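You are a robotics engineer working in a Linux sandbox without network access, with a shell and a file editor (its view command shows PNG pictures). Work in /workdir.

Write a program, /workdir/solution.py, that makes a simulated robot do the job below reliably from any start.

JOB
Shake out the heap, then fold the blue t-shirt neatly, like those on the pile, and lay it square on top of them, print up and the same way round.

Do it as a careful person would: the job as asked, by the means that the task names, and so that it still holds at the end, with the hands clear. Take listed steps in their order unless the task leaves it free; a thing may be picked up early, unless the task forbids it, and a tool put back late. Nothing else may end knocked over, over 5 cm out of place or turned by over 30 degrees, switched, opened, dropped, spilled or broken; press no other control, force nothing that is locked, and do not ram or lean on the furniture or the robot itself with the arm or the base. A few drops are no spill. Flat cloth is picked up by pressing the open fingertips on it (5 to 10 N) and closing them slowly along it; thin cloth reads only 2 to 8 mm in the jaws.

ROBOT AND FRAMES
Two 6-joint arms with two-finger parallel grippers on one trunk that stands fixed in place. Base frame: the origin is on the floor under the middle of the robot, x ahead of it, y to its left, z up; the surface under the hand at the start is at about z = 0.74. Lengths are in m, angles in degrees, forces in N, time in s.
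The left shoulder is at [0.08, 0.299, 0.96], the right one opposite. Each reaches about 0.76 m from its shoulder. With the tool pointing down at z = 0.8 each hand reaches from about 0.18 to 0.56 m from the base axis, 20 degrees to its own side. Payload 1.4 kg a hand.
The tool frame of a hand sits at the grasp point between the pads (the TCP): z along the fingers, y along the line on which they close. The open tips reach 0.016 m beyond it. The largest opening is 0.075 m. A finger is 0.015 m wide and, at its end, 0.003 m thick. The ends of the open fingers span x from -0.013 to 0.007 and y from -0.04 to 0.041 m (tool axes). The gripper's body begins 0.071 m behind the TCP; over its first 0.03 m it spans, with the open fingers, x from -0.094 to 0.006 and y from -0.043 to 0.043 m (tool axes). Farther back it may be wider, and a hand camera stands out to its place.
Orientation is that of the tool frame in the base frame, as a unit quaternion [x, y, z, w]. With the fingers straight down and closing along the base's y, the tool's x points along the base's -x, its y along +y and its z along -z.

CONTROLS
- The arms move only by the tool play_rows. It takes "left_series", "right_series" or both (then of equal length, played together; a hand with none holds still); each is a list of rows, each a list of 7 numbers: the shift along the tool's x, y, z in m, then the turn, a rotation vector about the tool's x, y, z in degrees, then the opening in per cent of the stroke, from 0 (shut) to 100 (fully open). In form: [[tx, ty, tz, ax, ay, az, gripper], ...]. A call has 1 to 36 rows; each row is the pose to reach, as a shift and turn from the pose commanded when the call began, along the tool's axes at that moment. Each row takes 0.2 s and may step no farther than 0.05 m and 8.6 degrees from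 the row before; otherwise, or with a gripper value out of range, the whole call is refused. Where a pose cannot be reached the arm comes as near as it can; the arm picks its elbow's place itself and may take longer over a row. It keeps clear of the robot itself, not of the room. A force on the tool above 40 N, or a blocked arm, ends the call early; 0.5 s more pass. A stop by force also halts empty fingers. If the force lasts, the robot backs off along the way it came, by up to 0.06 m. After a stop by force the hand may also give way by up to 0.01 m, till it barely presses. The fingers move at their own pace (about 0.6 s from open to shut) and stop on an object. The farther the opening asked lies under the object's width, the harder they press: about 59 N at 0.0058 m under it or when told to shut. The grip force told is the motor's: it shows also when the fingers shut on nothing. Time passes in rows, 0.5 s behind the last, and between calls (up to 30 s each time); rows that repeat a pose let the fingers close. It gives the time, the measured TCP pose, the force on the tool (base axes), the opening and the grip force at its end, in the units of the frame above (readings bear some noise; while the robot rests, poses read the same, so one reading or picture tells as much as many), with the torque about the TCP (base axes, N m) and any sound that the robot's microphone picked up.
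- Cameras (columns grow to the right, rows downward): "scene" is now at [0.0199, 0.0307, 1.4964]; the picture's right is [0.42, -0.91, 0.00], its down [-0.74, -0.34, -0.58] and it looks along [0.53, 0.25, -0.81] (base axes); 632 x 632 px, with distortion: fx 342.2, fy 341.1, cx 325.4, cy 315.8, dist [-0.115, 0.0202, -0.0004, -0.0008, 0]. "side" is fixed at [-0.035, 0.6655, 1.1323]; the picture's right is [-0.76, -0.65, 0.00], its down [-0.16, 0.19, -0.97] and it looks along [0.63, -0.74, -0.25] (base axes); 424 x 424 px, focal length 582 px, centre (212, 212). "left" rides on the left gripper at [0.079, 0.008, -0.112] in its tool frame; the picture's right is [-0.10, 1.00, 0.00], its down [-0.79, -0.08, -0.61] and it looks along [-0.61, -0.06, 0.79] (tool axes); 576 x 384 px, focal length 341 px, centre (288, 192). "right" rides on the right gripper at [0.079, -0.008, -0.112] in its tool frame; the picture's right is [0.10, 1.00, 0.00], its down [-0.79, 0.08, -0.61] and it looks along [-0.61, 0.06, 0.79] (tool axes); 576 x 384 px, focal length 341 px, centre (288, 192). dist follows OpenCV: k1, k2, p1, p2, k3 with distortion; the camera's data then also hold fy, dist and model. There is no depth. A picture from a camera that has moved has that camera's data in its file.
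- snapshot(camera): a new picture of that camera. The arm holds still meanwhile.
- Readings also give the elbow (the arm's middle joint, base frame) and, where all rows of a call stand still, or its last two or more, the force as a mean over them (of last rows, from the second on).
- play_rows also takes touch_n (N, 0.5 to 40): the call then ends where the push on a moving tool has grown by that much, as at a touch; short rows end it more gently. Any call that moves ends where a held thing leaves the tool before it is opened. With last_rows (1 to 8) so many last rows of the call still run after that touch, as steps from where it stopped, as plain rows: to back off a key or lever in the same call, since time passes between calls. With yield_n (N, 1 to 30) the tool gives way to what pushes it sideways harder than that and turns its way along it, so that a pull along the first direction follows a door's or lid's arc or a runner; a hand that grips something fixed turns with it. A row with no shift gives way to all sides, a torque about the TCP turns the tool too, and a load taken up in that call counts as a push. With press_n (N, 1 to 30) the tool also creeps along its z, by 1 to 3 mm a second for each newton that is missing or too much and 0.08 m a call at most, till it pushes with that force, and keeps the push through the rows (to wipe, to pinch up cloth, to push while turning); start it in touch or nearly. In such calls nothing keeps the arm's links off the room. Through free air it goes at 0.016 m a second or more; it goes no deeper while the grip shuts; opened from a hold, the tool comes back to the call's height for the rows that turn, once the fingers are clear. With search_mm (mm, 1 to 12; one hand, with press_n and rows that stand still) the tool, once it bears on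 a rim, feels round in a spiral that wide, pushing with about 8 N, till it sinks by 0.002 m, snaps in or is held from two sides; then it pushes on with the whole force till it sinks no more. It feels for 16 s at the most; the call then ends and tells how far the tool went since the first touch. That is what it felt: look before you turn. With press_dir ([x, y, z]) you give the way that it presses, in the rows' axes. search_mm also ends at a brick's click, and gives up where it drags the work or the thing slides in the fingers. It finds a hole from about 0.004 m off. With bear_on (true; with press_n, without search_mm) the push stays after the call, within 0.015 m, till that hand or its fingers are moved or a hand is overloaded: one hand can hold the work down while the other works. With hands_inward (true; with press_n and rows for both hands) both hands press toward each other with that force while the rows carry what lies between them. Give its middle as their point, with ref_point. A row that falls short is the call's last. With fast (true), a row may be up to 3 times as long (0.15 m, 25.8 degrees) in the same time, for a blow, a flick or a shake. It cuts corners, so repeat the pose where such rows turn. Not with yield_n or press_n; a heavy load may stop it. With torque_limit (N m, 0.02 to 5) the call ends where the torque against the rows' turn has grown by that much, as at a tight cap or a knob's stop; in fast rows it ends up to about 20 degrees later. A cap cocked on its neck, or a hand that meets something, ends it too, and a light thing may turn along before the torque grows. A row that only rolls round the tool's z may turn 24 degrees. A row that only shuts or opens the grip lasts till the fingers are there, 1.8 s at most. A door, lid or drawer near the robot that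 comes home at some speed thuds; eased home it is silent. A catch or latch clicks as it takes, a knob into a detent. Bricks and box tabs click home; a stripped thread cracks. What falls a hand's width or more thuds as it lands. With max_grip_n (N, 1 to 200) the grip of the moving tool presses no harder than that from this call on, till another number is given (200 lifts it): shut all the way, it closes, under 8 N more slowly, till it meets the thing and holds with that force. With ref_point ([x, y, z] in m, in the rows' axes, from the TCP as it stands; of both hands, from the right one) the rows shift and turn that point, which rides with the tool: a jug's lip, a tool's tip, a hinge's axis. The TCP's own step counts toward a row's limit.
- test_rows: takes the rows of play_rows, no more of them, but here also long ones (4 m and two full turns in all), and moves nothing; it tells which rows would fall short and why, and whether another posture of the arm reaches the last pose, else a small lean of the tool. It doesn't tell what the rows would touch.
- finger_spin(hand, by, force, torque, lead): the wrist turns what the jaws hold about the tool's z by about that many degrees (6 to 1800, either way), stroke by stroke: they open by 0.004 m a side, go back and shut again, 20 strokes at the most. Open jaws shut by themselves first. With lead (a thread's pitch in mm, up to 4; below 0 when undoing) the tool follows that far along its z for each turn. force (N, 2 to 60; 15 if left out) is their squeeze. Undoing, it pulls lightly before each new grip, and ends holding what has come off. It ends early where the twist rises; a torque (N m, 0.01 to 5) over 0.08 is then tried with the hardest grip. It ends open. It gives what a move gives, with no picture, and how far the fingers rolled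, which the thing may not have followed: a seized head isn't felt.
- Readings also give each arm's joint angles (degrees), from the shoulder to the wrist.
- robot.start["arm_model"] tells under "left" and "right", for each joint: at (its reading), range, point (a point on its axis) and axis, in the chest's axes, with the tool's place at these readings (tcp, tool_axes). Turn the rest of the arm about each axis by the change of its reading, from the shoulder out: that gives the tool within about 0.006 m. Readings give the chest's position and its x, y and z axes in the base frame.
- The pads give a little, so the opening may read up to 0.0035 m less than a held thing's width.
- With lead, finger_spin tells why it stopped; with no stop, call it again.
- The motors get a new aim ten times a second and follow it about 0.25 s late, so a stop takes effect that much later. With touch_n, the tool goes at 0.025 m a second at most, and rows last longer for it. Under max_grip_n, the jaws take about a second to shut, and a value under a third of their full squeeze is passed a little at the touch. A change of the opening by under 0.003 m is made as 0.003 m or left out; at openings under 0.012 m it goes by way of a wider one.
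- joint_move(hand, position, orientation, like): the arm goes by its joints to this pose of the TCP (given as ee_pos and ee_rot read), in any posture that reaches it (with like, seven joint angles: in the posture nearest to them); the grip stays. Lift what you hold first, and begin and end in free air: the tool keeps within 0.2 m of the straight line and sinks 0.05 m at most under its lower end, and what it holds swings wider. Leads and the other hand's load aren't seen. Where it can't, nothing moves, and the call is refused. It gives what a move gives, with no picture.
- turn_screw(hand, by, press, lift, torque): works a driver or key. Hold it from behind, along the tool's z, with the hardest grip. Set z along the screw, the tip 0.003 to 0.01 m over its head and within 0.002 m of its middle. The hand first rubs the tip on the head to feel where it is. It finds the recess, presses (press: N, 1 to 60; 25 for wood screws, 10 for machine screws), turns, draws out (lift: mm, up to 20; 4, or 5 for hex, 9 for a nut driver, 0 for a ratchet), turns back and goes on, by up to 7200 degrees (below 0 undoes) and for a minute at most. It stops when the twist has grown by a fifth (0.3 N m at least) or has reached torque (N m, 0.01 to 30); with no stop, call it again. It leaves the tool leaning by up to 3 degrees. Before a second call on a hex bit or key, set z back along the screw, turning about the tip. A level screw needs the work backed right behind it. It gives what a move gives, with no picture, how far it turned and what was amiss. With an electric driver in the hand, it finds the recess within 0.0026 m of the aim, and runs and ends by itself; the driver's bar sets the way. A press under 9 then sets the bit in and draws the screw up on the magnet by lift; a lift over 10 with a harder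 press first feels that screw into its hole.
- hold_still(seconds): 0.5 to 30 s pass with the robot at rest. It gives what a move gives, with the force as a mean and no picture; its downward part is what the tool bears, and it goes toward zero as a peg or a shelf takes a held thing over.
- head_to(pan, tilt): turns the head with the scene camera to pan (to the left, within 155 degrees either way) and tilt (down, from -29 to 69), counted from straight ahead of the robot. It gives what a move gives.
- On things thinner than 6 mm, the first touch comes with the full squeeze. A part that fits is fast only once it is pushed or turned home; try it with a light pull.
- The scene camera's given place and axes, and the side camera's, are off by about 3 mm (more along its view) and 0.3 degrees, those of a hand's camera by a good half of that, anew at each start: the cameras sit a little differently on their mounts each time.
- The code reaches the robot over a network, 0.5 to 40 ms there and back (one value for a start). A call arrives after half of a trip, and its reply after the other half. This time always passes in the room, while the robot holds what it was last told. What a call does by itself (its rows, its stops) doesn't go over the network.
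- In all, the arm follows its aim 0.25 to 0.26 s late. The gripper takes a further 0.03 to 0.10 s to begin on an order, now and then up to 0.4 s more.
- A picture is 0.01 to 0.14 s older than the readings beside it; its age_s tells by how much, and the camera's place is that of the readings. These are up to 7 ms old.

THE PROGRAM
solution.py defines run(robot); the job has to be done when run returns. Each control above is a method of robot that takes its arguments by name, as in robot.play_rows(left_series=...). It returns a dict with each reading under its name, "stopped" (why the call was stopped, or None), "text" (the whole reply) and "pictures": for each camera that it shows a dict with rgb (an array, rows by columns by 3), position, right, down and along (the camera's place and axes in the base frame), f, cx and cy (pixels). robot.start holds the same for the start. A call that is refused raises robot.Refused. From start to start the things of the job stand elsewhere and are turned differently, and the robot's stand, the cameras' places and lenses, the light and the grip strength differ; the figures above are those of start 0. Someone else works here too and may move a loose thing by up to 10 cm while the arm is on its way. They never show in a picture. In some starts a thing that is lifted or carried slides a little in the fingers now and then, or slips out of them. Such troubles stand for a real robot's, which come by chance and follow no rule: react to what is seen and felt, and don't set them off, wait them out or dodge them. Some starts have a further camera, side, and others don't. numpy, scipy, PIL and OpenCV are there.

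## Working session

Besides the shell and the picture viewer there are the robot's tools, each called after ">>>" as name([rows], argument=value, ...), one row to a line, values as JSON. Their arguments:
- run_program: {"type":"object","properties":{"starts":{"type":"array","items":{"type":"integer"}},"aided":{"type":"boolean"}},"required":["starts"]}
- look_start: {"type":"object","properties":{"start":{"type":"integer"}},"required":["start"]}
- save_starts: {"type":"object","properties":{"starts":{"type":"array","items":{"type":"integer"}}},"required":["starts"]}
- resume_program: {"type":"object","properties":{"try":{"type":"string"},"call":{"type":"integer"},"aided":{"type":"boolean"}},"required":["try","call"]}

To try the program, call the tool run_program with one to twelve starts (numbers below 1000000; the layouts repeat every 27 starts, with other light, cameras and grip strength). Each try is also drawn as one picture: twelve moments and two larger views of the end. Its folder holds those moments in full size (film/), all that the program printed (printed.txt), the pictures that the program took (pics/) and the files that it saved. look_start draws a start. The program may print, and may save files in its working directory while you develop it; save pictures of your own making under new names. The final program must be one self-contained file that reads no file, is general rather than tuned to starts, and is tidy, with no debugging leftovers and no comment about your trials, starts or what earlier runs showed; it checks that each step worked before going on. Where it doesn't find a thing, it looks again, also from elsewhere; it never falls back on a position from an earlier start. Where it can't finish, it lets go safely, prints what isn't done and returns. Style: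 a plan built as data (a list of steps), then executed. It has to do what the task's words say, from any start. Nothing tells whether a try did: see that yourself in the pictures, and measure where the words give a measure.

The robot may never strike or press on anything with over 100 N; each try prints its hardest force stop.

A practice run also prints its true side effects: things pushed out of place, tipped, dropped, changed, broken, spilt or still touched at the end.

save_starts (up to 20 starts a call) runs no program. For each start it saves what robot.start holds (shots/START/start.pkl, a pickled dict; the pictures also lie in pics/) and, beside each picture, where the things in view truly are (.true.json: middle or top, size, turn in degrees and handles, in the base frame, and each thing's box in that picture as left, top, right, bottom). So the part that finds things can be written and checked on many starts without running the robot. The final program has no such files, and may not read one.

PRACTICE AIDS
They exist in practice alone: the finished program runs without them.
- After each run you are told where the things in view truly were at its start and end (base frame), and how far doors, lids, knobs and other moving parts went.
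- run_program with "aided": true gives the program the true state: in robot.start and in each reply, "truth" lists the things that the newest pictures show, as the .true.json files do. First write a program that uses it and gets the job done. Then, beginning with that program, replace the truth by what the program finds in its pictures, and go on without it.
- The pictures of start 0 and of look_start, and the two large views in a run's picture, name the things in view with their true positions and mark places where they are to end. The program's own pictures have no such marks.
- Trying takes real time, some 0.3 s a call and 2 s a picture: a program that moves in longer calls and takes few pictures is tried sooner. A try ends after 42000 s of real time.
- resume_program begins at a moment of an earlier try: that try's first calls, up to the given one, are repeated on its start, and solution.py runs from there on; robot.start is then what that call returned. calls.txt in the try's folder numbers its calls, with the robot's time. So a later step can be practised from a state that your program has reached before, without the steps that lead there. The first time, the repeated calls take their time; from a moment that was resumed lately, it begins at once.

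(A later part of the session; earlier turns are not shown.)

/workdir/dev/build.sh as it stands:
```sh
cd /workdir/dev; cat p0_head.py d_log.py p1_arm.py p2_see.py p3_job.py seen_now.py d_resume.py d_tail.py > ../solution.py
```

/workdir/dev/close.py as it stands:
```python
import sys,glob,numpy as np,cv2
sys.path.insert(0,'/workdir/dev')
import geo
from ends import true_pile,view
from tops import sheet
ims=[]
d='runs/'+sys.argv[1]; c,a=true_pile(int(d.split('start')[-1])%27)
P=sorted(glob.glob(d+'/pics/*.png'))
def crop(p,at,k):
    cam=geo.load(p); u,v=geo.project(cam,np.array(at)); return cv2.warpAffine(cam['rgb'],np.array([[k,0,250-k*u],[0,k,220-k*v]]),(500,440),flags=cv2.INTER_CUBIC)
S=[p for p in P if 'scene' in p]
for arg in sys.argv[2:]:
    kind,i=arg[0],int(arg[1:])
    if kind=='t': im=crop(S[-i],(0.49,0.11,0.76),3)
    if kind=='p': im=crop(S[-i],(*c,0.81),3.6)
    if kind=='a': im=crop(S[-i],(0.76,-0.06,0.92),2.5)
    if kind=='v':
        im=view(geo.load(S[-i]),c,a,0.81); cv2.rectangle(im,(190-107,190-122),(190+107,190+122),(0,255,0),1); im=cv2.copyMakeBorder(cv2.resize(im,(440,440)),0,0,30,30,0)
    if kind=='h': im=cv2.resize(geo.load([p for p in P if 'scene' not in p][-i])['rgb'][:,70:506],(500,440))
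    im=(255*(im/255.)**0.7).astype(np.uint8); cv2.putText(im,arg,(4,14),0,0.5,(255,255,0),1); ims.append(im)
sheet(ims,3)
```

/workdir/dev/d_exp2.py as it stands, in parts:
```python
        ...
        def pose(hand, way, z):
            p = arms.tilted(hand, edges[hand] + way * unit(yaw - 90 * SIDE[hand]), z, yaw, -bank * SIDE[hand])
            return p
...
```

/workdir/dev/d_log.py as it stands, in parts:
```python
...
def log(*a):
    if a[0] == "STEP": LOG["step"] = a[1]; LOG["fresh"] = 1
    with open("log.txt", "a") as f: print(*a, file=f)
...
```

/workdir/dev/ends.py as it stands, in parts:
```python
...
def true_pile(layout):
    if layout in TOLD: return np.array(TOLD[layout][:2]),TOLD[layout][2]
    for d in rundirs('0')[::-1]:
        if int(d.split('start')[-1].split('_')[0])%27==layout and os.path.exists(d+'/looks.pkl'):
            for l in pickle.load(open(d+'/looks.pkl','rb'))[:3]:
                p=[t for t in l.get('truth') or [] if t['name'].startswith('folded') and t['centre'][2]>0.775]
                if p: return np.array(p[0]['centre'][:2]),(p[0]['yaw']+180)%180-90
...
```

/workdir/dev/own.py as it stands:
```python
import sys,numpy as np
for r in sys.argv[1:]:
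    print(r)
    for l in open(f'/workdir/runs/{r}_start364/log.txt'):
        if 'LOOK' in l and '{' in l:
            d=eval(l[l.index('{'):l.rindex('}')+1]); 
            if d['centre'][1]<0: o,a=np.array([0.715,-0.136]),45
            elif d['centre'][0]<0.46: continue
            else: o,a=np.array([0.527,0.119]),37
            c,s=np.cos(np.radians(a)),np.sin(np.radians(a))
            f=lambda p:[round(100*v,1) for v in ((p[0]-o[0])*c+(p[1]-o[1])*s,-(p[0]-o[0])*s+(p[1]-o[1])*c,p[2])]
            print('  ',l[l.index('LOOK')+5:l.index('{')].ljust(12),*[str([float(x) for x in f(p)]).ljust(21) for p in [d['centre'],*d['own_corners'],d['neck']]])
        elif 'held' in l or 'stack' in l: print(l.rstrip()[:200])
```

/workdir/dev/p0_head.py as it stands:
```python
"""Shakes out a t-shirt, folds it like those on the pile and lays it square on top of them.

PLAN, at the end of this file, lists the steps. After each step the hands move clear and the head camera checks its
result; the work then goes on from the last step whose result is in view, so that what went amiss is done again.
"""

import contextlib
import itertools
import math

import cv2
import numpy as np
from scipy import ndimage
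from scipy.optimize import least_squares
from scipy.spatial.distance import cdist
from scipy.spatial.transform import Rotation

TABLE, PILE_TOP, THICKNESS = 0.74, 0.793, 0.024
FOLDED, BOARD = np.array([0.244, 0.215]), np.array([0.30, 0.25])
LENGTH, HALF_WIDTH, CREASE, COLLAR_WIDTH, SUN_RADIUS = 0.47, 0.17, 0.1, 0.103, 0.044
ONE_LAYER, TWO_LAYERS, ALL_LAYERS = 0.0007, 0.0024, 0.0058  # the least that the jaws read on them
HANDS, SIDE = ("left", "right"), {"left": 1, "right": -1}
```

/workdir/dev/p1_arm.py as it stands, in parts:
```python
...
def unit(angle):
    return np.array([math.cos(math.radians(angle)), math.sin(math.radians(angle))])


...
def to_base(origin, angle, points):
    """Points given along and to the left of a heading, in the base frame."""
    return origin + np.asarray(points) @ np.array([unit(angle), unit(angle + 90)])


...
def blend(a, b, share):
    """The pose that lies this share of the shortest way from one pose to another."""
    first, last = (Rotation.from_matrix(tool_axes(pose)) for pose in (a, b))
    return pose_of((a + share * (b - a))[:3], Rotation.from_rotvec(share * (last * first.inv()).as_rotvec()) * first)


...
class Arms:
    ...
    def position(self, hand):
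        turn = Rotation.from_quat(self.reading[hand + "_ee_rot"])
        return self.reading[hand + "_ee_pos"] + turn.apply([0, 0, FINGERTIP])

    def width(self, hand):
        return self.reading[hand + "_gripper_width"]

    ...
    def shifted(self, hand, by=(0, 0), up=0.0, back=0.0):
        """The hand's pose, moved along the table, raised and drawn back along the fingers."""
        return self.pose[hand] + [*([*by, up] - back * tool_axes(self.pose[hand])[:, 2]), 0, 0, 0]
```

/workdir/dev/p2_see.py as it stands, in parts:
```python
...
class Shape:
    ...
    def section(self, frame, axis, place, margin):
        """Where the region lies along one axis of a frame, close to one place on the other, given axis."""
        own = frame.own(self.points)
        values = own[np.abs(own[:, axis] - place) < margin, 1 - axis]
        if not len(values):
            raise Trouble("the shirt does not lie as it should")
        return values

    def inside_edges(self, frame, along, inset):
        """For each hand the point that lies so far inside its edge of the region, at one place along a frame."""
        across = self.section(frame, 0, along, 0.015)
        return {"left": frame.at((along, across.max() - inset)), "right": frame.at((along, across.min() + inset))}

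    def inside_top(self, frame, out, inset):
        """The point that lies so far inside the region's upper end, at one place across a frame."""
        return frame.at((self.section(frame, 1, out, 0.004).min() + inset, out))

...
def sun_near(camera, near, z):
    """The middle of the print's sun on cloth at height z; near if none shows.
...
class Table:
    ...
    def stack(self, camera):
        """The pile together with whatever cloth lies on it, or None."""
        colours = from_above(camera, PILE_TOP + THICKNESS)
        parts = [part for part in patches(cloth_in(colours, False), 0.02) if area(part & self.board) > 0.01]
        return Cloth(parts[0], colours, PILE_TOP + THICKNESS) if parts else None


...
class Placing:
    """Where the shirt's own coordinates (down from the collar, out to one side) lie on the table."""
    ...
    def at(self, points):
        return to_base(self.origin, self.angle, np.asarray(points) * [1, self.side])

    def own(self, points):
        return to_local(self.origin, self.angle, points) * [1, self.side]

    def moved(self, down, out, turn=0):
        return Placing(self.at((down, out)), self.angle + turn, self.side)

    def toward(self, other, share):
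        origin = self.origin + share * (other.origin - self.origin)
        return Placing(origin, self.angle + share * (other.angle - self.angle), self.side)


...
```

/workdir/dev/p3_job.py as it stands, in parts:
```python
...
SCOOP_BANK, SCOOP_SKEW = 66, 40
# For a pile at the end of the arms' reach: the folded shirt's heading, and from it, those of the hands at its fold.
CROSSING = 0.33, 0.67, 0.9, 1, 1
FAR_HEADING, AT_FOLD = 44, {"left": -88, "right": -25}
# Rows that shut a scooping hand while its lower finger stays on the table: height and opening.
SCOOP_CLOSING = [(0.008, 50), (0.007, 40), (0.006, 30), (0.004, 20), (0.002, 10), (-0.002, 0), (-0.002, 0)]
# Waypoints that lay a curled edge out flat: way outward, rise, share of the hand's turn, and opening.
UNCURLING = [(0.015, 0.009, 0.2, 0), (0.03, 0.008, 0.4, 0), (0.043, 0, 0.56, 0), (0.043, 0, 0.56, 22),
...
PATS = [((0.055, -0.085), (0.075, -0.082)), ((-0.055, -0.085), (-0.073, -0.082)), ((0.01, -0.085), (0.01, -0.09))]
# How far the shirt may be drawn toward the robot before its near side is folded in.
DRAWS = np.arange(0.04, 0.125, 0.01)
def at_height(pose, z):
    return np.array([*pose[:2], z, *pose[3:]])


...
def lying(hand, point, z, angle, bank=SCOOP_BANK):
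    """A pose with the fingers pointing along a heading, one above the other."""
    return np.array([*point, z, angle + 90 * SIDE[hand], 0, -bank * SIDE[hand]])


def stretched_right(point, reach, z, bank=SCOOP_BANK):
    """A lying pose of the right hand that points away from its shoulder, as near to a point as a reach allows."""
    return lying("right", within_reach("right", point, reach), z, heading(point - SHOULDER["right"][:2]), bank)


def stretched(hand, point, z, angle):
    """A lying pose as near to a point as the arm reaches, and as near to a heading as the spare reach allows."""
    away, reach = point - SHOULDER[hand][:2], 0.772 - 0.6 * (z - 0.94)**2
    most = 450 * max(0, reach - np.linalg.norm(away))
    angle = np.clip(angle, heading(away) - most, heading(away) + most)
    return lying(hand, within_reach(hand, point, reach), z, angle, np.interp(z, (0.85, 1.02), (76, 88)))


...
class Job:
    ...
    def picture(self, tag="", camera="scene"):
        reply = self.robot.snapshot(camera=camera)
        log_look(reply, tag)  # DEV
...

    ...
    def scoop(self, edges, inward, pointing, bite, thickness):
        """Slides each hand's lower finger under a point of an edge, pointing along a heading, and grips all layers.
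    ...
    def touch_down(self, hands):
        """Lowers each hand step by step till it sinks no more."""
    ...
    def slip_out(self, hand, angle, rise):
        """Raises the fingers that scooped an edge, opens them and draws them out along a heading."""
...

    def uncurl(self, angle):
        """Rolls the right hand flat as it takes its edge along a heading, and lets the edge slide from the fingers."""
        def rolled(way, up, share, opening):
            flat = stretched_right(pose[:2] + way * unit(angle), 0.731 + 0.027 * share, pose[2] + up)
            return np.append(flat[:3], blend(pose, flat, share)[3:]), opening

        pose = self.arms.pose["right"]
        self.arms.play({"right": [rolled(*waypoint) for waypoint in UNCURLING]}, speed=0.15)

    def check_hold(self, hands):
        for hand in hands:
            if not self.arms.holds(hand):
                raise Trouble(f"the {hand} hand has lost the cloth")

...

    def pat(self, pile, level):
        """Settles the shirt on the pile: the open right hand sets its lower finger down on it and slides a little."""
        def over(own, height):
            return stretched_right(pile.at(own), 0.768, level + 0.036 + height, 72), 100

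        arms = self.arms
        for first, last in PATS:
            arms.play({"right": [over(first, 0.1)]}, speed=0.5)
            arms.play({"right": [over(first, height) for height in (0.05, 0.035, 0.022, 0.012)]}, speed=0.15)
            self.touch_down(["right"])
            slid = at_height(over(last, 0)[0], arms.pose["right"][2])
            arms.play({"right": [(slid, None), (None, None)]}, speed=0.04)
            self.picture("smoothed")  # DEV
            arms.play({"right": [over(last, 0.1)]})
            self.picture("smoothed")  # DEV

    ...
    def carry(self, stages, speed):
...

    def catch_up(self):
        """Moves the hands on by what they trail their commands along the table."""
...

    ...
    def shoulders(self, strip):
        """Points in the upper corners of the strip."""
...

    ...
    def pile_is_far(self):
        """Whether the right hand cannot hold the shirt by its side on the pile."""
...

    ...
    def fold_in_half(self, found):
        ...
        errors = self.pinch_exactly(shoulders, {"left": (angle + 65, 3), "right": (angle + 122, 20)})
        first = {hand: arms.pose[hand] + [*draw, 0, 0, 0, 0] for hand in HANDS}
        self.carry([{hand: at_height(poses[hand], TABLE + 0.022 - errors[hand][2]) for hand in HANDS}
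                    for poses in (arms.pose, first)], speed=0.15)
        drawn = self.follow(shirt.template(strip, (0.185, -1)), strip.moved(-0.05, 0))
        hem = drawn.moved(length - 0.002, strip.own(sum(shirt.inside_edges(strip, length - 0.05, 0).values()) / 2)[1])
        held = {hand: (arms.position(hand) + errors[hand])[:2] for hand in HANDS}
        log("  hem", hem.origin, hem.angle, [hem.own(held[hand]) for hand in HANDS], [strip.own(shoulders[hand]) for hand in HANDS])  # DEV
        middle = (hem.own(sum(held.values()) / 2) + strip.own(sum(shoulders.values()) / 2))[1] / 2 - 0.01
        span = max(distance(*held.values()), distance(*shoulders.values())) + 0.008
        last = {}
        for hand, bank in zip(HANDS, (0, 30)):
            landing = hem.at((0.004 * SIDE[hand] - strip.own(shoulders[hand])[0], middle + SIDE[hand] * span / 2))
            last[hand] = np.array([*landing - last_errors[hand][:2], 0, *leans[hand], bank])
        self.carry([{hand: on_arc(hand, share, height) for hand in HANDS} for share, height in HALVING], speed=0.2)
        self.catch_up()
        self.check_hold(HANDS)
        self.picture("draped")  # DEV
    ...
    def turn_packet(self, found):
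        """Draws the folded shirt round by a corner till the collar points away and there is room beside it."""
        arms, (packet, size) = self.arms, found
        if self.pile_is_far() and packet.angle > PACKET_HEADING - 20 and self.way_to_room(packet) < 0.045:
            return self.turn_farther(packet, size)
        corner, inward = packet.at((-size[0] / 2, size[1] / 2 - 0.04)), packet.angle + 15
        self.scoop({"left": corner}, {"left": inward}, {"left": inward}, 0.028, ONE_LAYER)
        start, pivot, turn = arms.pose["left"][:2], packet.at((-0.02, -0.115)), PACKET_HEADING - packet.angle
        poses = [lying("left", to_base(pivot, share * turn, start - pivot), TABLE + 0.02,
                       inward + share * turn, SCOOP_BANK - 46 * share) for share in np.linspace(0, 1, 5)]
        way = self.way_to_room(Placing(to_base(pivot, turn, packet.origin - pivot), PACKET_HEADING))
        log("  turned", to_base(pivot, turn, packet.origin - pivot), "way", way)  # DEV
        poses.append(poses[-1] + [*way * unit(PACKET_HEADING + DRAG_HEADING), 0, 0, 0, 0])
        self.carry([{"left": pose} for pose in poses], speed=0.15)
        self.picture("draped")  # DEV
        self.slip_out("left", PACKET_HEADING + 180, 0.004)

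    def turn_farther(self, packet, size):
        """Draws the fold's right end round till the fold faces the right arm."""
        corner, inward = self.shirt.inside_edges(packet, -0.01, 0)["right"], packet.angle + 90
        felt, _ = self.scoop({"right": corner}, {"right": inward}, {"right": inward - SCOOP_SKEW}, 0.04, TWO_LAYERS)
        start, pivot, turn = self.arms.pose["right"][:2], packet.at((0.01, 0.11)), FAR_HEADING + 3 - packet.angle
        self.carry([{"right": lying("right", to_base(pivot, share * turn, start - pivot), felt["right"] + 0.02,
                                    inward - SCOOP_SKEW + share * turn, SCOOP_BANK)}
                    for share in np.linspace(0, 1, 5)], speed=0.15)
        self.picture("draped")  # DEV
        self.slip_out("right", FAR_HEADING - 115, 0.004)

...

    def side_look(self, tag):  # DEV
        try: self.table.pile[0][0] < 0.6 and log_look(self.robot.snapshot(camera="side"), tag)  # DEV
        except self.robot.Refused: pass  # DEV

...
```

>>> resume_program(try="076_start364", call=96, aided=true)

```text
start 364: the program ran to its end; ended at 236 s after 44 calls; force stops 0; side effects: none; picture: runs/083_start364/film.png
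truly, at the start (base frame, m): blue t-shirt middle [0.383, 0.284, 0.777], its own corners (two of the hem, then the upper outer ends) [[0.423, 0.341, 0.742], [0.412, 0.288, 0.742], [0.312, 0.199, 0.741], [0.348, 0.339, 0.745]], the middle of its top edge [0.355, 0.265, 0.797], 17% lying open; shirt board middle [0.71, -0.143, 0.746], turned -46.0 degrees; folded blue t-shirt middle [0.71, -0.136, 0.762], turned -47.0 degrees; folded blue t-shirt middle [0.719, -0.136, 0.783], turned -44.0 degrees
truly, at the end (base frame, m): blue t-shirt middle [0.729, -0.156, 0.807], its own corners (two of the hem, then the upper outer ends) [[0.739, -0.039, 0.803], [0.81, -0.113, 0.803], [0.742, -0.137, 0.806], [0.791, -0.102, 0.801]], the middle of its top edge [0.832, -0.082, 0.793], 30% lying open
177 s: find the pile and the shirt
179 s: turn it round
199 s: lay it on the pile
The shirt lies folded on the pile.
```

```bash
cd /workdir; python3 dev/own.py 083; grep "  packet" runs/083_start364/log.txt; python3 dev/close.py 083_start364 t5 t4 a3 p2 p1 v1 >/dev/null 2>&1; ls runs/083_start364/pics/*.png | wc -l
```

```text
083
   draped       [1.1, 0.8, 75.4]      [10.8, 6.5, 74.9]     [9.8, -1.1, 75.2]     [0.6, 3.3, 75.3]      [4.7, -4.7, 76.2]     [13.9, -1.1, 74.2]   
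   packet       [1.0, 0.8, 75.2]      [10.8, 6.5, 74.9]     [9.9, -1.0, 75.1]     [0.5, 3.2, 75.3]      [4.6, -4.7, 75.6]     [14.0, -1.0, 74.2]   
   scooped      [0.9, 1.0, 75.2]      [10.3, 7.3, 75.0]     [9.8, -0.3, 75.2]     [0.2, 3.5, 75.2]      [4.8, -4.3, 75.5]     [13.9, 0.0, 74.2]    
  held {'left': array([-0.085,  0.087]), 'right': array([-0.098, -0.069])} {'left': 0.7305482321243689, 'right': 0.7519915606413913} {'left': 0.15757999899807873, 'right': 0.19414334582833578} [0.0056
   hanging      [9.5, -1.2, 94.6]     [10.4, 5.4, 84.8]     [8.8, -3.8, 84.2]     [9.3, 0.2, 92.0]      [10.2, -4.1, 87.4]    [11.3, -4.1, 83.4]   
   placed held  [-0.3, -2.4, 80.7]    [8.5, 5.4, 80.3]      [8.4, -4.9, 80.3]     [1.8, -1.8, 80.6]     [7.9, -2.8, 80.1]     [12.2, -4.2, 79.3]   
   final        [-0.4, -2.4, 80.7]    [8.6, 5.2, 80.3]      [8.3, -5.1, 80.3]     [1.8, -2.0, 80.6]     [7.8, -3.0, 80.1]     [12.1, -4.5, 79.3]   
  stack overhang 0.001 sun 0.0070 added 0.0106 [ 0.002 -0.007]
   inspect      [-0.4, -2.4, 80.7]    [8.6, 5.2, 80.3]      [8.3, -5.1, 80.3]     [1.8, -2.0, 80.6]     [7.8, -3.0, 80.1]     [12.1, -4.5, 79.3]   
  packet [0.446 0.123] -4.365629558923668 [0.238 0.214] fill 0.93 out 0.006 [-0.038  0.001]
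  packet [0.446 0.123] -4.365629558923668 [0.238 0.214] fill 0.93 out 0.006 [-0.038  0.001]
  packet [0.54 0.14] 39.43959273382218 [0.233 0.221] fill 0.93 out 0.007 [-0.04  0.  ]
10
```

View /workdir/tmp/a.jpg

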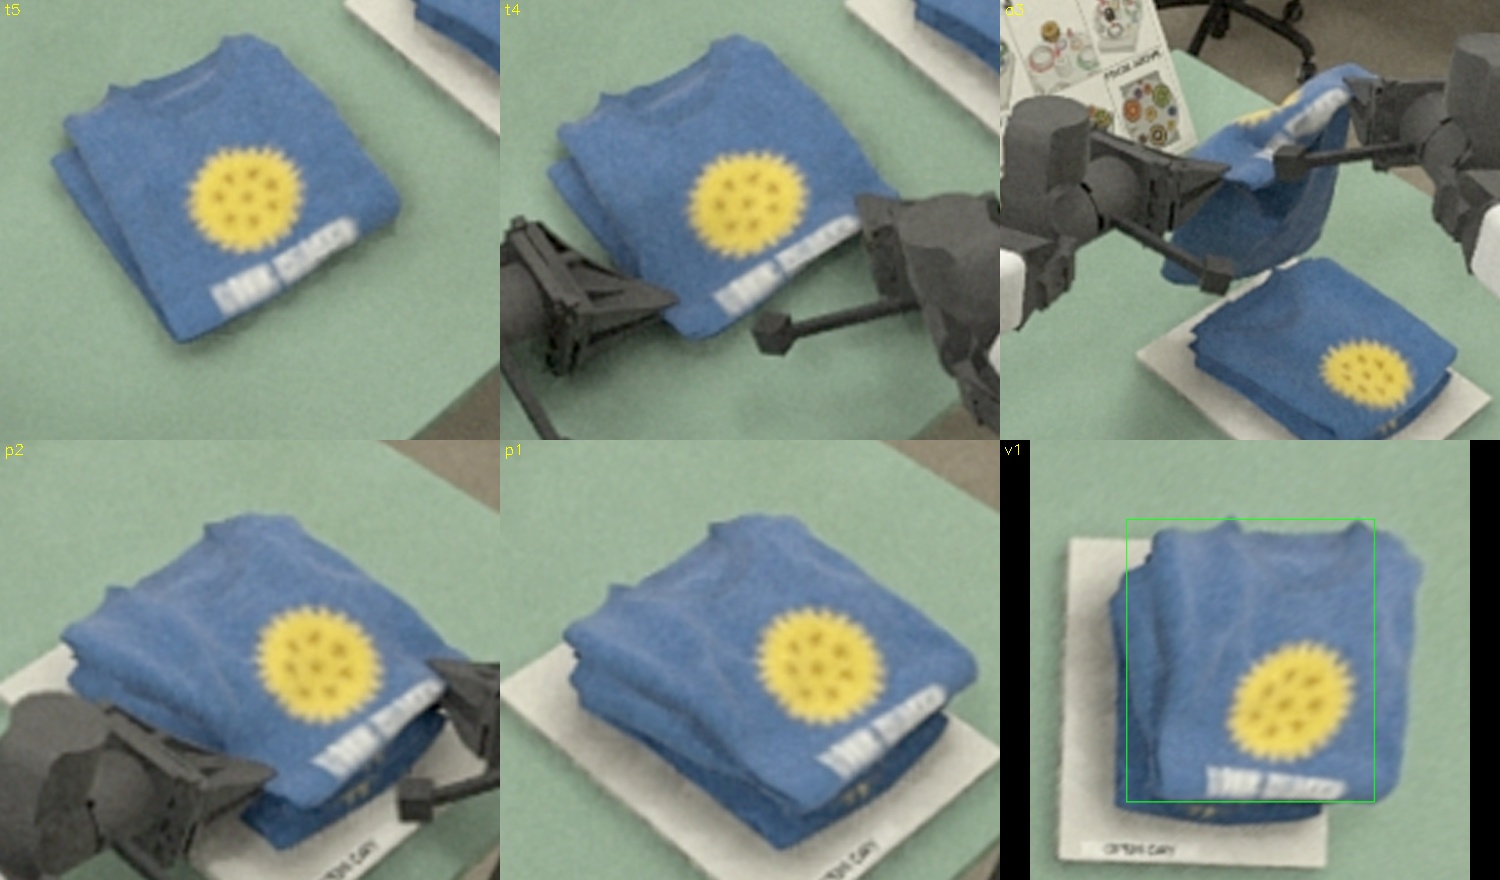

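```bash
cd /workdir && sed -n 12,36p runs/083_start364/log.txt | cut -c1-130; python3 - <<'E'
import glob,cv2,numpy as np
P=sorted(glob.glob('/workdir/runs/083_start364/pics/*scene.png'));print(P)
Q=sorted(glob.glob('/workdir/runs/082_start364/pics/*scene.png'))
ims=[cv2.resize(cv2.imread(p)[150:450,200:540],None,fx=2.2,fy=2.2,interpolation=cv2.INTER_CUBIC) for p in (P[-7],P[-6],P[-5],Q[-6])]
im=np.vstack([np.hstack(ims[:2]),np.hstack(ims[2:])]); cv2.imwrite('/workdir/tmp/a.jpg',(255*(im/255.)**.7).astype(np.uint8))
E
python3 - <<'E'
import sys; sys.path.insert(0,'/workdir/dev')
from ends import true_pile
for l in (8,13,15,23,25): print(l,true_pile(l))
E
grep -n "def way_to_room" -A12 dev/p3_job.py
```

```text
STEP turn it round t 178.6
  #6 t=183.2 real=6 rows=7
      r [0.421 0.001 0.868] y-44 t0 b66 err=[-6 -2 -2] F=[-3 -3  4] w=45.3
  #7 t=185.1 real=8 rows=7
      r [0.421 0.001 0.766] y-44 t0 b66 err=[-4  0  9] F=[-4 -4  8] w=45.0
  #8 t=185.8 real=8 rows=1
      r [0.421 0.001 0.759] y-44 t0 b66 err=[-2  1 15] F=[-4 -4  9] w=45.0
  #9 t=189.4 real=32 rows=13
      r [0.425 0.057 0.749] y-44 t0 b66 err=[ 5  0 13] F=[-2 -3  6] w=5.3
  #10 t=191.7 real=56 rows=9
      r [0.577 0.093 0.771] y-5 t6 b66 err=[ 0 -4  7] F=[-10  -5   3] w=5.3
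  #11 LOOK draped {'centre': [0.531, 0.132, 0.754], 'top_z': 0.791, 'own_corners': [[0.574, 0.236, 0.749], [0.612, 0.169, 0.752], 
  #12 t=192.4 real=65 rows=1
      r [0.577 0.093 0.783] y-5 t6 b66 err=[ 0 -3 -3] F=[ 5  0 -1] w=5.3
  #13 t=193.1 real=72 rows=1
      r [0.577 0.093 0.788] y-5 t6 b66 err=[ 0 -3 -9] F=[11  4 -5] w=5.3
  #14 t=193.9 real=80 rows=1
      r [0.577 0.093 0.794] y-5 t6 b66 err=[ -2  -4 -17] F=[12  4 -6] w=5.3
  #15 t=194.7 real=87 rows=1
      r [0.577 0.093 0.801] y-5 t6 b66 err=[ -2  -4 -18] F=[12  4 -6] w=5.3
  #16 t=196.6 real=103 rows=6
      r [0.599 0.027 0.856] y-5 t6 b66 err=[  1  -1 -26] F=[-2  1 -3] w=22.3
  #17 t=198.8 real=106 rows=8
      r [ 0.17  -0.55   0.965] y-60 t5 b0 err=[15  0 -1] F=[-2  1 -1] w=37.2
  #18 LOOK packet {'centre': [0.53, 0.131, 0.752], 'top_z': 0.775, 'own_corners': [[0.574, 0.236, 0.749], [0.612, 0.17, 0.751], [0
['/workdir/runs/083_start364/pics/122_scene.png', '/workdir/runs/083_start364/pics/126_scene.png', '/workdir/runs/083_start364/pics/127_scene.png', '/workdir/runs/083_start364/pics/134_scene.png', '/workdir/runs/083_start364/pics/141_scene.png', '/workdir/runs/083_start364/pics/149_scene.png', '/workdir/runs/083_start364/pics/152_scene.png', '/workdir/runs/083_start364/pics/157_scene.png', '/workdir/runs/083_start364/pics/165_scene.png']
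8 (array([ 0.706, -0.125]), 36.0)
13 (array([ 0.719, -0.136]), 46)
15 (array([ 0.73 , -0.143]), 59)
23 (array([ 0.723, -0.091]), 37.0)
25 (array([ 0.706, -0.126]), 53.0)
507:    def way_to_room(self, packet):
508-        """How far the folded shirt should be drawn by its corner for the right hand to fit between it and the pile."""
509-        for way in np.arange(0, 0.085, 0.01):
510-            drawn = packet.moved(*way * unit(DRAG_HEADING))
511-            room = np.linalg.norm((np.abs(to_local(*self.table.pile, drawn.at((0.07, -0.26)))) - FOLDED / 2).clip(0))
512-            if room > 0.04 or drawn.origin[0] < 0.415:
513-                break
514-        return way
515-
516-    def grown_pile(self):
517-        """The pile with the cloth that has been added to it, or None."""
518-        stack = self.sun_due is not None and self.table.stack(self.view)
519-        return stack if stack and area(stack.mask & (self.bare_pile.field < -0.004)) > 0.001 else None
```

View /workdir/tmp/a.jpg

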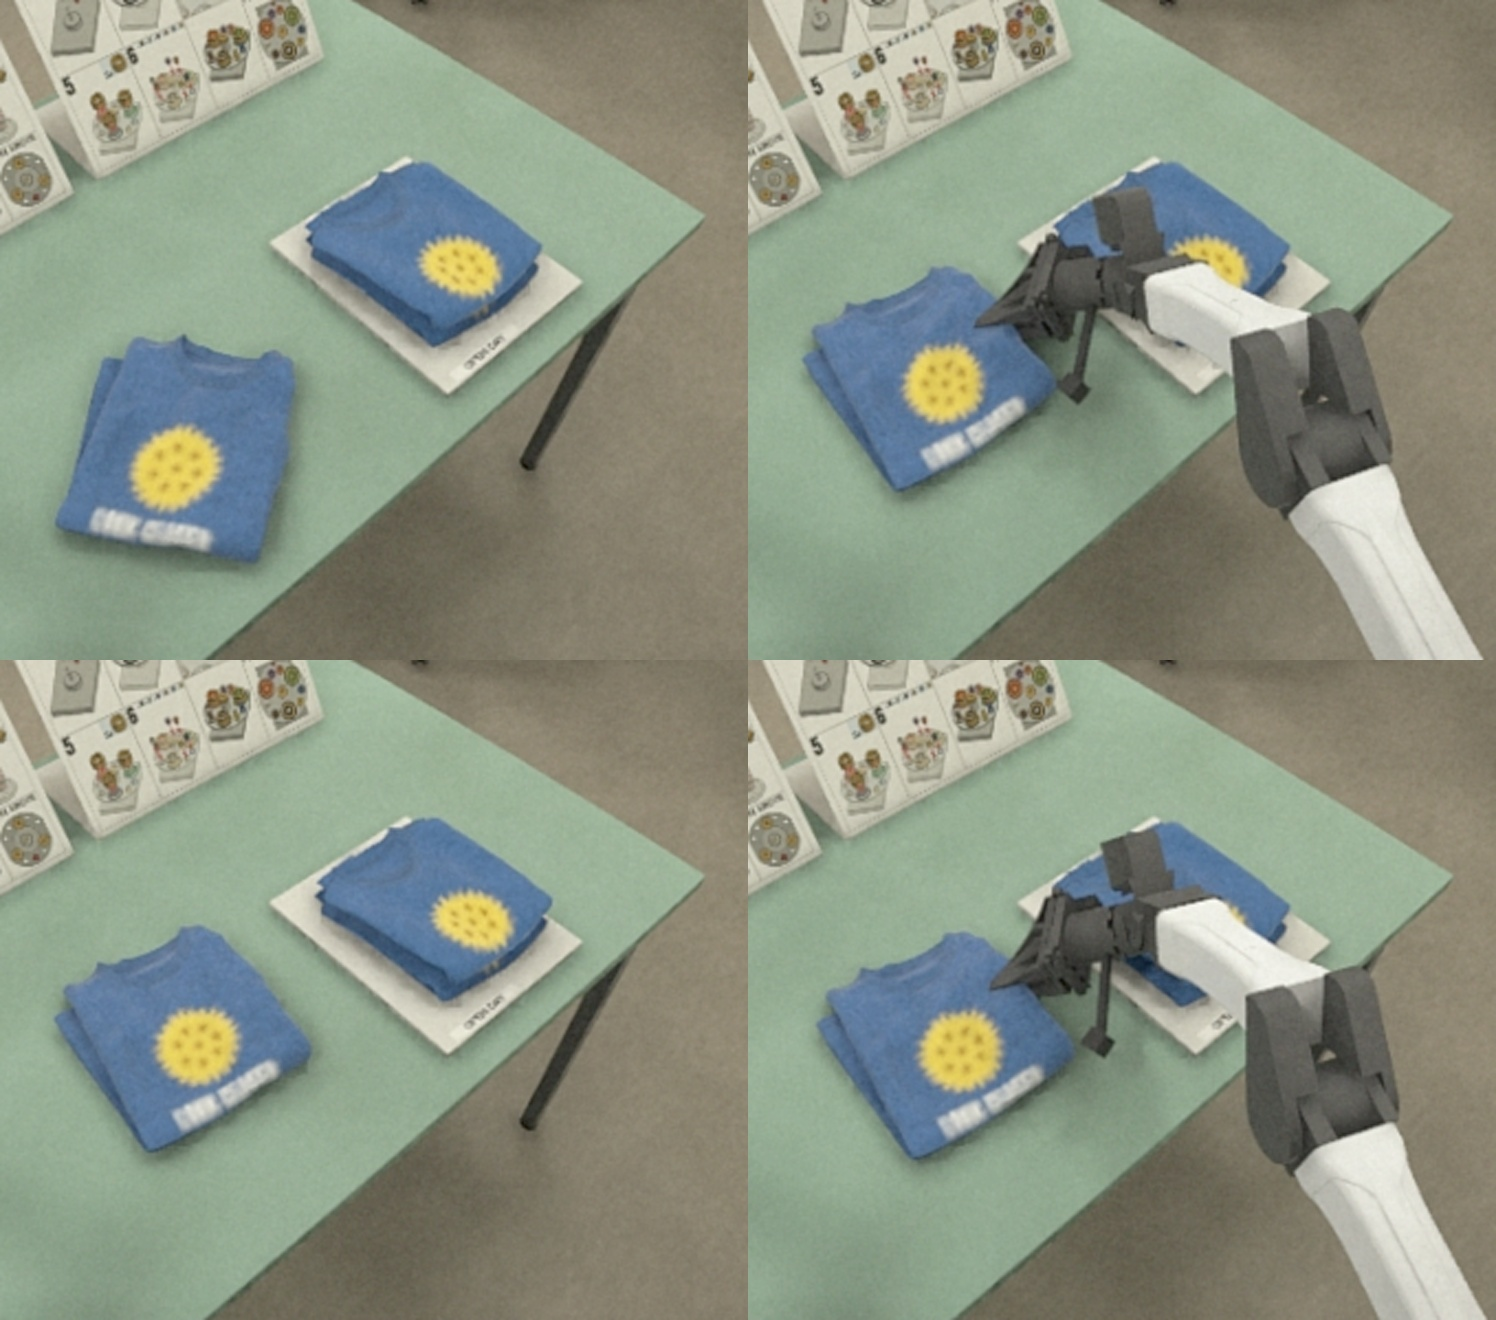

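```bash
cd /workdir && cp dev/p3_job.py dev/p3_083_old.py; sed -n 38,60p runs/083_start364/log.txt | cut -c1-110; for d in runs/0[67]*; do n=${d##*start}; l=$((n%27)); case $l in 8|13|15|23|25) [ -f $d/log.txt ] && echo $d L$l $(grep "  packet" $d/log.txt | tail -1 | cut -c1-60);; esac; done | tail -24; python3 - <<'E'
import re
s=open('dev/p3_job.py').read()
def sub(o,n,c=1):
    global s
    assert s.count(o)==c,(o,s.count(o))
    s=s.replace(o,n)
def cut(a,b,n=''):
    global s
    i=s.index(a); j=s.index(b,i); s=s[:i]+n+s[j:]
cut('# Waypoints that lay a curled edge','# How far the shirt may be drawn toward')
cut('def stretched_right','def stretched(')
cut('    def uncurl(','    def check_hold(')
cut("# For a pile at the end of the arms'","# Rows that shut a scooping",'''# Shares of the way by which the folded shirt is carried over to the pile.
CROSSING = (0.33, 0.67, 0.9, 1, 1)
# For a far pile: the heading at which the folded shirt is picked up, and, counted from that, the hands' headings.
FAR_HEADING, AT_FOLD = 44, {"left": -88, "right": -25}
''')
cut('    def turn_farther(','    def side_look(','''    def turn_farther(self, packet):
        """Pushes the folded shirt round by its right edge till the fold faces the right arm."""
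        edge, inward = self.shirt.inside_edges(packet, -0.01, 0)["right"], packet.angle + 90
        felt, _ = self.scoop({"right": edge}, {"right": inward}, {"right": inward - SCOOP_SKEW}, 0.04, TWO_LAYERS)
        start, pivot, turn = self.arms.pose["right"][:2], packet.at((0.01, 0.11)), FAR_HEADING + 3 - packet.angle
        # The hand ends steeper than it began, so that its body passes over the pile.
        self.carry([{"right": lying("right", to_base(pivot, share * turn, start - pivot), felt["right"] + 0.02,
                                    inward - SCOOP_SKEW + share * turn, SCOOP_BANK - 26 * share)}
                    for share in np.linspace(0, 1, 5)], speed=0.15)
        self.picture("draped")  # DEV
        self.slip_out("right", FAR_HEADING - 135, 0.004)

    def lay_on_pile(self, found):
        lay = self.lay_by_fold if self.pile_is_far() else self.lay_by_sides
        lay(*found, Placing(*self.table.pile))

    def set_down(self):
        """Lowers both hands the last bit, till they rest on the pile."""
        self.catch_up()
        self.carry([{hand: self.arms.shifted(hand, up=-0.025) for hand in HANDS}], speed=0.1)
        self.touch_down(HANDS)

    def lay_by_fold(self, packet, size, pile):
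        """Lifts the folded shirt by its fold, sets its collar on the pile's far edge and lowers it backward."""
        def stage(frame, height, laid):
            """Poses that have the shirt so high over a frame, with a share of it laid down."""
            poses = {}
            for hand, length in lengths.items():
                point = frame.at(held[hand] + [(length + 0.012) * (1 - laid), -0.004])
                z = felt[hand] + height + 0.018 + length * (1 - laid**1.3)
                poses[hand] = stretched(hand, point, z, frame.angle + AT_FOLD[hand])
            return poses

        arms, shirt, rise, fold = self.arms, self.shirt, PILE_TOP - TABLE, -size[0] / 2
        edges = {"left": shirt.inside_edges(packet, fold + 0.018, 0)["left"],
                 "right": shirt.inside_top(packet, shirt.section(packet, 0, fold + 0.035, 0.015).min() + 0.045, -0.02)}
        pointing = {hand: packet.angle + AT_FOLD[hand] for hand in HANDS}
        felt, _ = self.scoop(edges, {**pointing, "left": packet.angle - 60}, pointing, 0.04, TWO_LAYERS)
        apart = {"left": 0.01 * unit(packet.angle + 100), "right": 0.006 * unit(packet.angle - 90)}
        taut = {hand: at_height(arms.shifted(hand, apart[hand]), felt[hand] + 0.016) for hand in HANDS}
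        self.carry([taut, taut], speed=0.2)
        sun = packet.own(shirt.sun)
        packet = packet.moved(*packet.own(sun_near(self.picture("scooped"), shirt.sun, TABLE + THICKNESS)) - sun)
        held = {hand: packet.own(arms.position(hand)[:2]) for hand in HANDS}
        lengths = {hand: size[0] / 2 - held[hand][0] - level_part for hand, level_part in zip(HANDS, (0.044, 0.02))}
        hanging = packet.moved(-0.05, 0)
        log("  held", held, felt, lengths, [arms.width(hand) for hand in HANDS])  # DEV
        self.carry([stage(packet, 0, laid) for laid in (1, 0.7, 0.4)] + [stage(hanging, rise + 0.03, 0)], speed=0.2)
        self.bare_pile, self.sun_due = self.table.stack(self.view), pile.at(sun)
        self.carry([stage(hanging.toward(pile, share), rise + 0.03, 0) for share in CROSSING], speed=0.2)
        self.check_hold(HANDS)
        self.picture("hanging")  # DEV
        self.carry([stage(pile, rise + 0.012 * laid, laid) for laid in np.linspace(0, 1, 7)], speed=0.18)
        self.set_down()
        self.picture("placed held")  # DEV
        for hand in reversed(HANDS):
            self.slip_out(hand, pile.angle + AT_FOLD[hand] + 180, 0.012)

    def lay_by_sides(self, packet, size, pile):
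        """Lifts the folded shirt by its sides, next to the collar, and draws it onto the pile."""
        def inward(frame, skew=SCOOP_SKEW):
            return {hand: frame.angle + (skew - 90) * SIDE[hand] for hand in HANDS}

        def stage(frame, height, laid, bank=SCOOP_BANK):
            """Poses that have the fold so high over a frame's origin, with a share of the shirt laid down."""
            poses = {}
            for hand, (length, out) in held.items():
                point = frame.at((laid * length - (1 - laid) * 0.037, out))
                z = felt[hand] + height + 0.018 + (length - 0.003) * (1 - laid**1.4)
                poses[hand] = lying(hand, point, z, inward(frame)[hand], bank)
            return poses

        arms, rise = self.arms, PILE_TOP - TABLE
        start, goal = packet.moved(-size[0] / 2, 0), pile.moved(0.004 - size[0] / 2, 0)
        again, self.scoops = min(self.scoops, 3), self.scoops + 1
        sun = start.own(self.shirt.sun)  # the farther it lies from the fold, the shorter is the lower half
        edges = self.shirt.inside_edges(start, min(0.175, 0.212 - 0.7 * sun[0]) - 0.01 * (again % 2), 0)
        felt, bites = self.scoop(edges, inward(start, 0), inward(start), 0.042, ALL_LAYERS - 0.0005 * again)
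        apart = {hand: (0.8 * bites[hand] - 0.012) * unit(start.angle + 90 * SIDE[hand]) for hand in HANDS}
        taut = {hand: at_height(arms.shifted(hand, apart[hand]), felt[hand] + 0.016) for hand in HANDS}
        self.carry([taut, taut], speed=0.2)
        start = start.moved(*start.own(sun_near(self.picture("scooped"), self.shirt.sun, TABLE + THICKNESS)) - sun)
        held = {hand: start.own(arms.position(hand)[:2]) for hand in HANDS}
        hanging, aim = start.moved(0.09, 0), goal.moved(-0.003, 0.01, -2.5)
        log("  held", held, "sun", sun, felt)  # DEV
        self.carry([stage(start, 0, laid) for laid in (1, 0.7, 0.4)] + [stage(hanging, rise + 0.03, 0)], speed=0.2)
        self.bare_pile, self.sun_due = self.table.stack(self.view), goal.at(sun)
        self.carry([stage(hanging.toward(aim, share), rise + 0.03, 0) for share in CROSSING], speed=0.2)
        for tolerance in (0.011, 0.015, math.inf):
            self.check_hold(HANDS)
            self.picture("hanging")  # DEV
            self.carry([stage(aim, rise + 0.012 * laid, laid, SCOOP_BANK + 8 * laid)
                        for laid in np.linspace(0, 1, 7)], speed=0.18)
            self.set_down()
            off = goal.own(sun_near(self.picture("placed held"), self.sun_due, PILE_TOP + THICKNESS)) - sun
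            log("  off", (off * 1000).round())  # DEV
            self.side_look("placed held")  # DEV
            if np.abs(off).max() < tolerance:
                break
            self.carry([{hand: arms.shifted(hand, up=0.04) for hand in HANDS}]
                       + [stage(aim, rise + 0.025, laid) for laid in (0.7, 0.4, 0.1)], speed=0.2)
            aim = aim.moved(*-0.8 * off.clip(-0.03, 0.03))
            self.carry([stage(aim, rise + 0.03, 0)] * 3, speed=0.2)
        for hand in reversed(HANDS):
            self.slip_out(hand, goal.angle + 90 * SIDE[hand], 0.012)

''')
sub('return self.turn_farther(packet, size)','return self.turn_farther(packet)')
i=s.index('    def pat('); j=s.index('\n    def ',i+10)+1
print(s[i:j])
open('dev/p3_job.py','w').write(s)
E
grep -n "blend(\|stretched_right\|self.pat\|PATS" dev/p0_head.py dev/p1_arm.py dev/p2_see.py dev/p3_job.py; grep -n "real" dev/d_log.py | head -3; cat dev/final.py | head -30
```

```text
  station 0.3640000000000001 0.4560000000000006 -72.0 [ 0.041  0.045 -0.001  0.13   0.067  0.051  0.144  0.071
  station 0.3720000000000001 0.36000000000000054 -70.0 [ 0.078  0.001  0.039  0.072  0.023  0.075  0.011  0.06
  pile (array([ 0.734, -0.153]), 44.847332345825215)
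  packet [0.54 0.14] 39.43959273382218 [0.233 0.221] fill 0.93 out 0.007 [-0.04  0.  ]
STEP lay it on the pile t 198.8
  #19 t=201.7 real=110 rows=7
      l [0.373 0.169 0.861] y41 t0 b-66 err=[-17   7 -21] F=[2 0 0] w=43.7
      r [0.453 0.01  0.868] y-76 t0 b66 err=[-20  -3 -22] F=[ 0  0 -1] w=43.4
  #20 t=204.2 real=112 rows=7
      l [0.373 0.169 0.759] y41 t0 b-66 err=[0 3 0] F=[-1  2  6] w=43.7
      r [0.453 0.01  0.766] y-76 t0 b66 err=[-1  1  9] F=[-4 -3  7] w=45.9
  #21 t=204.9 real=113 rows=1
      l [0.373 0.169 0.752] y41 t0 b-66 err=[0 3 2] F=[-2  3  6] w=43.4
      r [0.453 0.01  0.759] y-76 t0 b66 err=[ 0  2 16] F=[-8 -5 10] w=45.9
  #22 t=205.6 real=113 rows=1
      l [0.373 0.169 0.745] y41 t0 b-66 err=[1 1 9] F=[-4  6 10] w=43.4
  #23 t=208.9 real=138 rows=13
      l [0.425 0.149 0.729] y41 t0 b-66 err=[ 2  1 11] F=[-2  3  9] w=5.6
      r [0.507 0.024 0.75 ] y-76 t0 b66 err=[ 0  2 11] F=[-5 -2  6] w=8.7
  #24 t=209.8 real=151 rows=2
      l [0.417 0.156 0.747] y41 t0 b-66 err=[ 2 -3 -2] F=[ 1 -3 -6] w=5.6
      r [0.511 0.019 0.768] y-76 t0 b66 err=[-3  6 -4] F=[ 2  4 -6] w=8.7
  #25 LOOK scooped {'centre': [0.528, 0.132, 0.752], 'top_z': 0.77, 'own_corners': [[0.565, 0.239, 0.75], [0.6
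runs/060_start305 L8 packet [0.457 0.171] -8.201838944635863 [0.221 0.215] fill
runs/061_start320 L23 packet [0.435 0.119] -7.017485011216635 [0.236 0.21 ] fill
runs/062_start320 L23 packet [0.435 0.119] -7.015754868232957 [0.236 0.21 ] fill
runs/063_start305 L8 packet [0.457 0.171] -8.084398805345486 [0.221 0.215] fill
runs/064_start310 L13 packet [0.459 0.163] -8.493615777873167 [0.233 0.208] fill
runs/065_start310 L13 packet [0.459 0.163] -8.686922675137515 [0.232 0.208] fill
runs/066_start305 L8 packet [0.457 0.171] -8.084398805345486 [0.221 0.215] fill
runs/067_start310 L13 packet [0.459 0.163] -8.686922675137515 [0.232 0.208] fill
runs/068_start320 L23 packet [0.435 0.119] -7.012946529445479 [0.236 0.21 ] fill
runs/069_start310 L13 packet [0.459 0.163] -8.675657399610753 [0.232 0.208] fill
runs/070_start322 L25 packet [0.449 0.156] -8.06671626692261 [0.236 0.215] fill
runs/071_start322 L25 packet [0.449 0.156] -7.964214832516898 [0.235 0.215] fill
runs/072_start310 L13 packet [0.459 0.163] -8.675657399610753 [0.232 0.208] fill
runs/074_start332 L8
runs/075_start332 L8
runs/077_start364 L13 packet [0.446 0.123] -3.7834963383653895 [0.238 0.214] fil
runs/078_start364 L13 packet [0.519 0.114] 34.19563971318331 [0.234 0.222] fill
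runs/079_start364 L13 packet [0.53 0.12] 36.288450995898565 [0.234 0.222] fill 0
    def pat(self, pile, level):
        """Settles the shirt on the pile: the open right hand sets its lower finger down on it and slides a little."""
        def over(own, height):
            return stretched_right(pile.at(own), 0.768, level + 0.036 + height, 72), 100

        arms = self.arms
        for first, last in PATS:
            arms.play({"right": [over(first, 0.1)]}, speed=0.5)
            arms.play({"right": [over(first, height) for height in (0.05, 0.035, 0.022, 0.012)]}, speed=0.15)
            self.touch_down(["right"])
            slid = at_height(over(last, 0)[0], arms.pose["right"][2])
            arms.play({"right": [(slid, None), (None, None)]}, speed=0.04)
            self.picture("smoothed")  # DEV
            arms.play({"right": [over(last, 0.1)]})
            self.picture("smoothed")  # DEV


dev/p1_arm.py:63:def blend(a, b, share):
dev/p3_job.py:326:            return stretched_right(pile.at(own), 0.768, level + 0.036 + height, 72), 100
dev/p3_job.py:329:        for first, last in PATS:
21:    s = f"  #{LOG['n']} t={r['time']} real={time.time()-LOG['t0']:.0f} rows={len(chunk)}" + (f" STOP={r['stopped']}" if r['stopped'] else "")
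"""writes the tidy program to /workdir/solution.py (or to the given path)"""
import re,sys
s=''.join(open('/workdir/dev/'+f).read() for f in ('p0_head.py','p1_arm.py','p2_see.py','p3_job.py'))
s=''.join(l for l in s.splitlines(True) if '# DEV' not in l)
old='''    def picture(self, tag="", camera="scene"):
        reply = self.robot.snapshot(camera=camera)
        return reply["pictures"][camera]
'''
assert old in s
s=s.replace(old,'''    def picture(self, camera="scene"):
        return self.robot.snapshot(camera=camera)["pictures"][camera]
''')
s=re.sub(r'self\.picture\("[a-z ]+"(?:, )?','self.picture(',s)
s=re.sub(r'\n\n\n(    def )',r'\n\n\1',s)
assert not re.search(r'\blog\(|LOG|DEV|side_look',s)
compile(s,'solution.py','exec')
open(sys.argv[1] if len(sys.argv)>1 else '/workdir/solution.py','w').write(s)
```

```bash
cd /workdir && cp dev/p1_arm.py dev/p1_076_old.py; python3 - <<'E'
import re
s=open('dev/p3_job.py').read()
i=s.index('    def pat('); j=s.index('\n    def ',i+10)+1; s=s[:i]+s[j:]
o='(1 - laid), -0.004]'; assert s.count(o)==1; s=s.replace(o,'(1 - laid), -0.007]')
o='''strip.own(sum(shoulders.values()) / 2))[1] / 2 - 0.01
'''
assert s.count(o)==1
s=s.replace(o,o+'''        if self.pile_is_far():  # hung from the fold, the lower half shifts to the left
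            middle += 0.012
''')
open('dev/p3_job.py','w').write(s)
s=open('dev/p1_arm.py').read()
i=s.index('def blend('); j=s.index('\n\n\n',i)+3; print(s[i:j]); s=s[:i]+s[j:]
open('dev/p1_arm.py','w').write(s)
E
python3 dev/final.py tmp/final.py; awk 'length>120{print FILENAME": "FNR": "length}' tmp/final.py; python3 - <<'E'
import re,ast
s=open('/workdir/tmp/final.py').read()
names=set(re.findall(r'def (\w+)',s))|set(re.findall(r'\b[A-Z][A-Z_]{2,}\b',s))|set(re.findall(r'import (\w+)',s))
print([n for n in names if len(re.findall(r'\b'+n+r'\b',s))<2]); print(len(s.splitlines()))
E
sh dev/build.sh; DX=-0.014 DY=-0.02 timeout 100 python3 dev/mock2.py 13,15,23,8,25,0 pile 2>&1 | cut -c1-260 | grep -v "^    [lr] "
```

```text
def blend(a, b, share):
    """The pose that lies this share of the shortest way from one pose to another."""
    first, last = (Rotation.from_matrix(tool_axes(pose)) for pose in (a, b))
    return pose_of((a + share * (b - a))[:3], Rotation.from_rotvec(share * (last * first.inv()).as_rotvec()) * first)



['MORPH_ERODE', 'INTER_LINEAR', 'CHAIN_APPROX_NONE', 'MORPH_ELLIPSE', 'RETR_EXTERNAL', 'numpy', 'run']
1566
survey ok 2s cpu0.6 d0 a6 g35 | far ok 17s cpu0.9 d24 a64 g35 | near ok 17s cpu0.6 d0 a54 g35 | closer ok 9s cpu0.1 d0 a9 g35 | half ok 23s cpu0.4 d0 a30 g35 | turn ok 19s cpu0.1 d0 a15 g35 | turn2 ok 18s cpu0.1 d0 a22 g35 | pile ok 34s cpu0.4 d0 a10 g35 | 
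LAYOUT 13 flat [0.36 0.46] -72.0 down [0.43 0.44] -68.0 strip [0.36 0.38] -68.0 pile [ 0.72 -0.14] 45
survey ok 2s cpu0.6 d0 a0 g35 | far ok 18s cpu0.8 d18 a60 g35 | near ok 16s cpu0.6 d0 a53 g35 | closer ok 9s cpu0.1 d0 a12 g35 | half ok 23s cpu0.4 d0 a30 g35 | turn ok 19s cpu0.2 d15 a18 g35 | turn2 ok 18s cpu0.2 d0 a22 g35 | pile ok 34s cpu0.6 d0 a10 g34 | 
LAYOUT 15 flat [0.36 0.46] -72.0 down [0.44 0.43] -70.0 strip [0.36 0.37] -70.0 pile [ 0.74 -0.15] 58
survey ok 2s cpu0.6 d0 a0 g35 | far ok 18s cpu1.1 d30 a68 g35 | near ok 16s cpu0.7 d0 a55 g35 | closer ok 9s cpu0.2 d0 a12 g35 | half ok 24s cpu0.6 d6 a30 g35 | turn ok 19s cpu0.3 d15 a17 g35 | turn2 ok 19s cpu0.3 d0 a22 g35 | pile ok 34s cpu0.8 d0 a10 g35 | 
LAYOUT 23 flat [0.36 0.46] -72.0 down [0.43 0.45] -68.0 strip [0.36 0.38] -68.0 pile [ 0.73 -0.09] 36
survey ok 2s cpu0.6 d0 a6 g35 | far ok 17s cpu0.8 d18 a56 g35 | near ok 16s cpu0.7 d0 a54 g35 | closer ok 9s cpu0.2 d0 a12 g35 | half ok 23s cpu0.6 d0 a28 g35 | turn ok 19s cpu0.3 d0 a12 g35 | turn2 ok 18s cpu0.3 d0 a22 g35 | pile ok 35s cpu1.0 d0 a10 g35 | 
LAYOUT 8 flat [0.37 0.45] -72.0 down [0.43 0.43] -68.0 strip [0.36 0.38] -68.0 pile [ 0.72 -0.13] 34
survey ok 2s cpu0.6 d0 a8 g35 | far ok 17s cpu1.1 d24 a64 g35 | near ok 16s cpu0.8 d0 a60 g35 | closer ok 9s cpu0.2 d0 a18 g35 | half ok 24s cpu0.7 d6 a30 g35 | turn ok 19s cpu0.5 d15 a19 g35 | turn2 ok 18s cpu0.5 d0 a22 g35 | pile ok 34s cpu1.1 d0 a10 g35 | 
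LAYOUT 25 flat [0.36 0.46] -72.0 down [0.43 0.45] -68.0 strip [0.35 0.39] -68.0 pile [ 0.71 -0.13] 53
survey ok 2s cpu0.6 d0 a6 g35 | far ok 15s cpu0.6 d0 a30 g35 | near ok 15s cpu0.5 d0 a18 g35 | closer ok 9s cpu0.2 d0 a3 g35 | half ok 24s cpu0.7 d0 a22 g34 | turn ok 19s cpu0.6 d0 a8 g35 | pile ok 35s cpu1.3 d0 a12 g35 | 
LAYOUT 0 flat [0.46 0.38] -88.0 down [0.5  0.35] -76.0 strip [0.41 0.33] -76.0 pile [ 0.49 -0.3 ] 4
```

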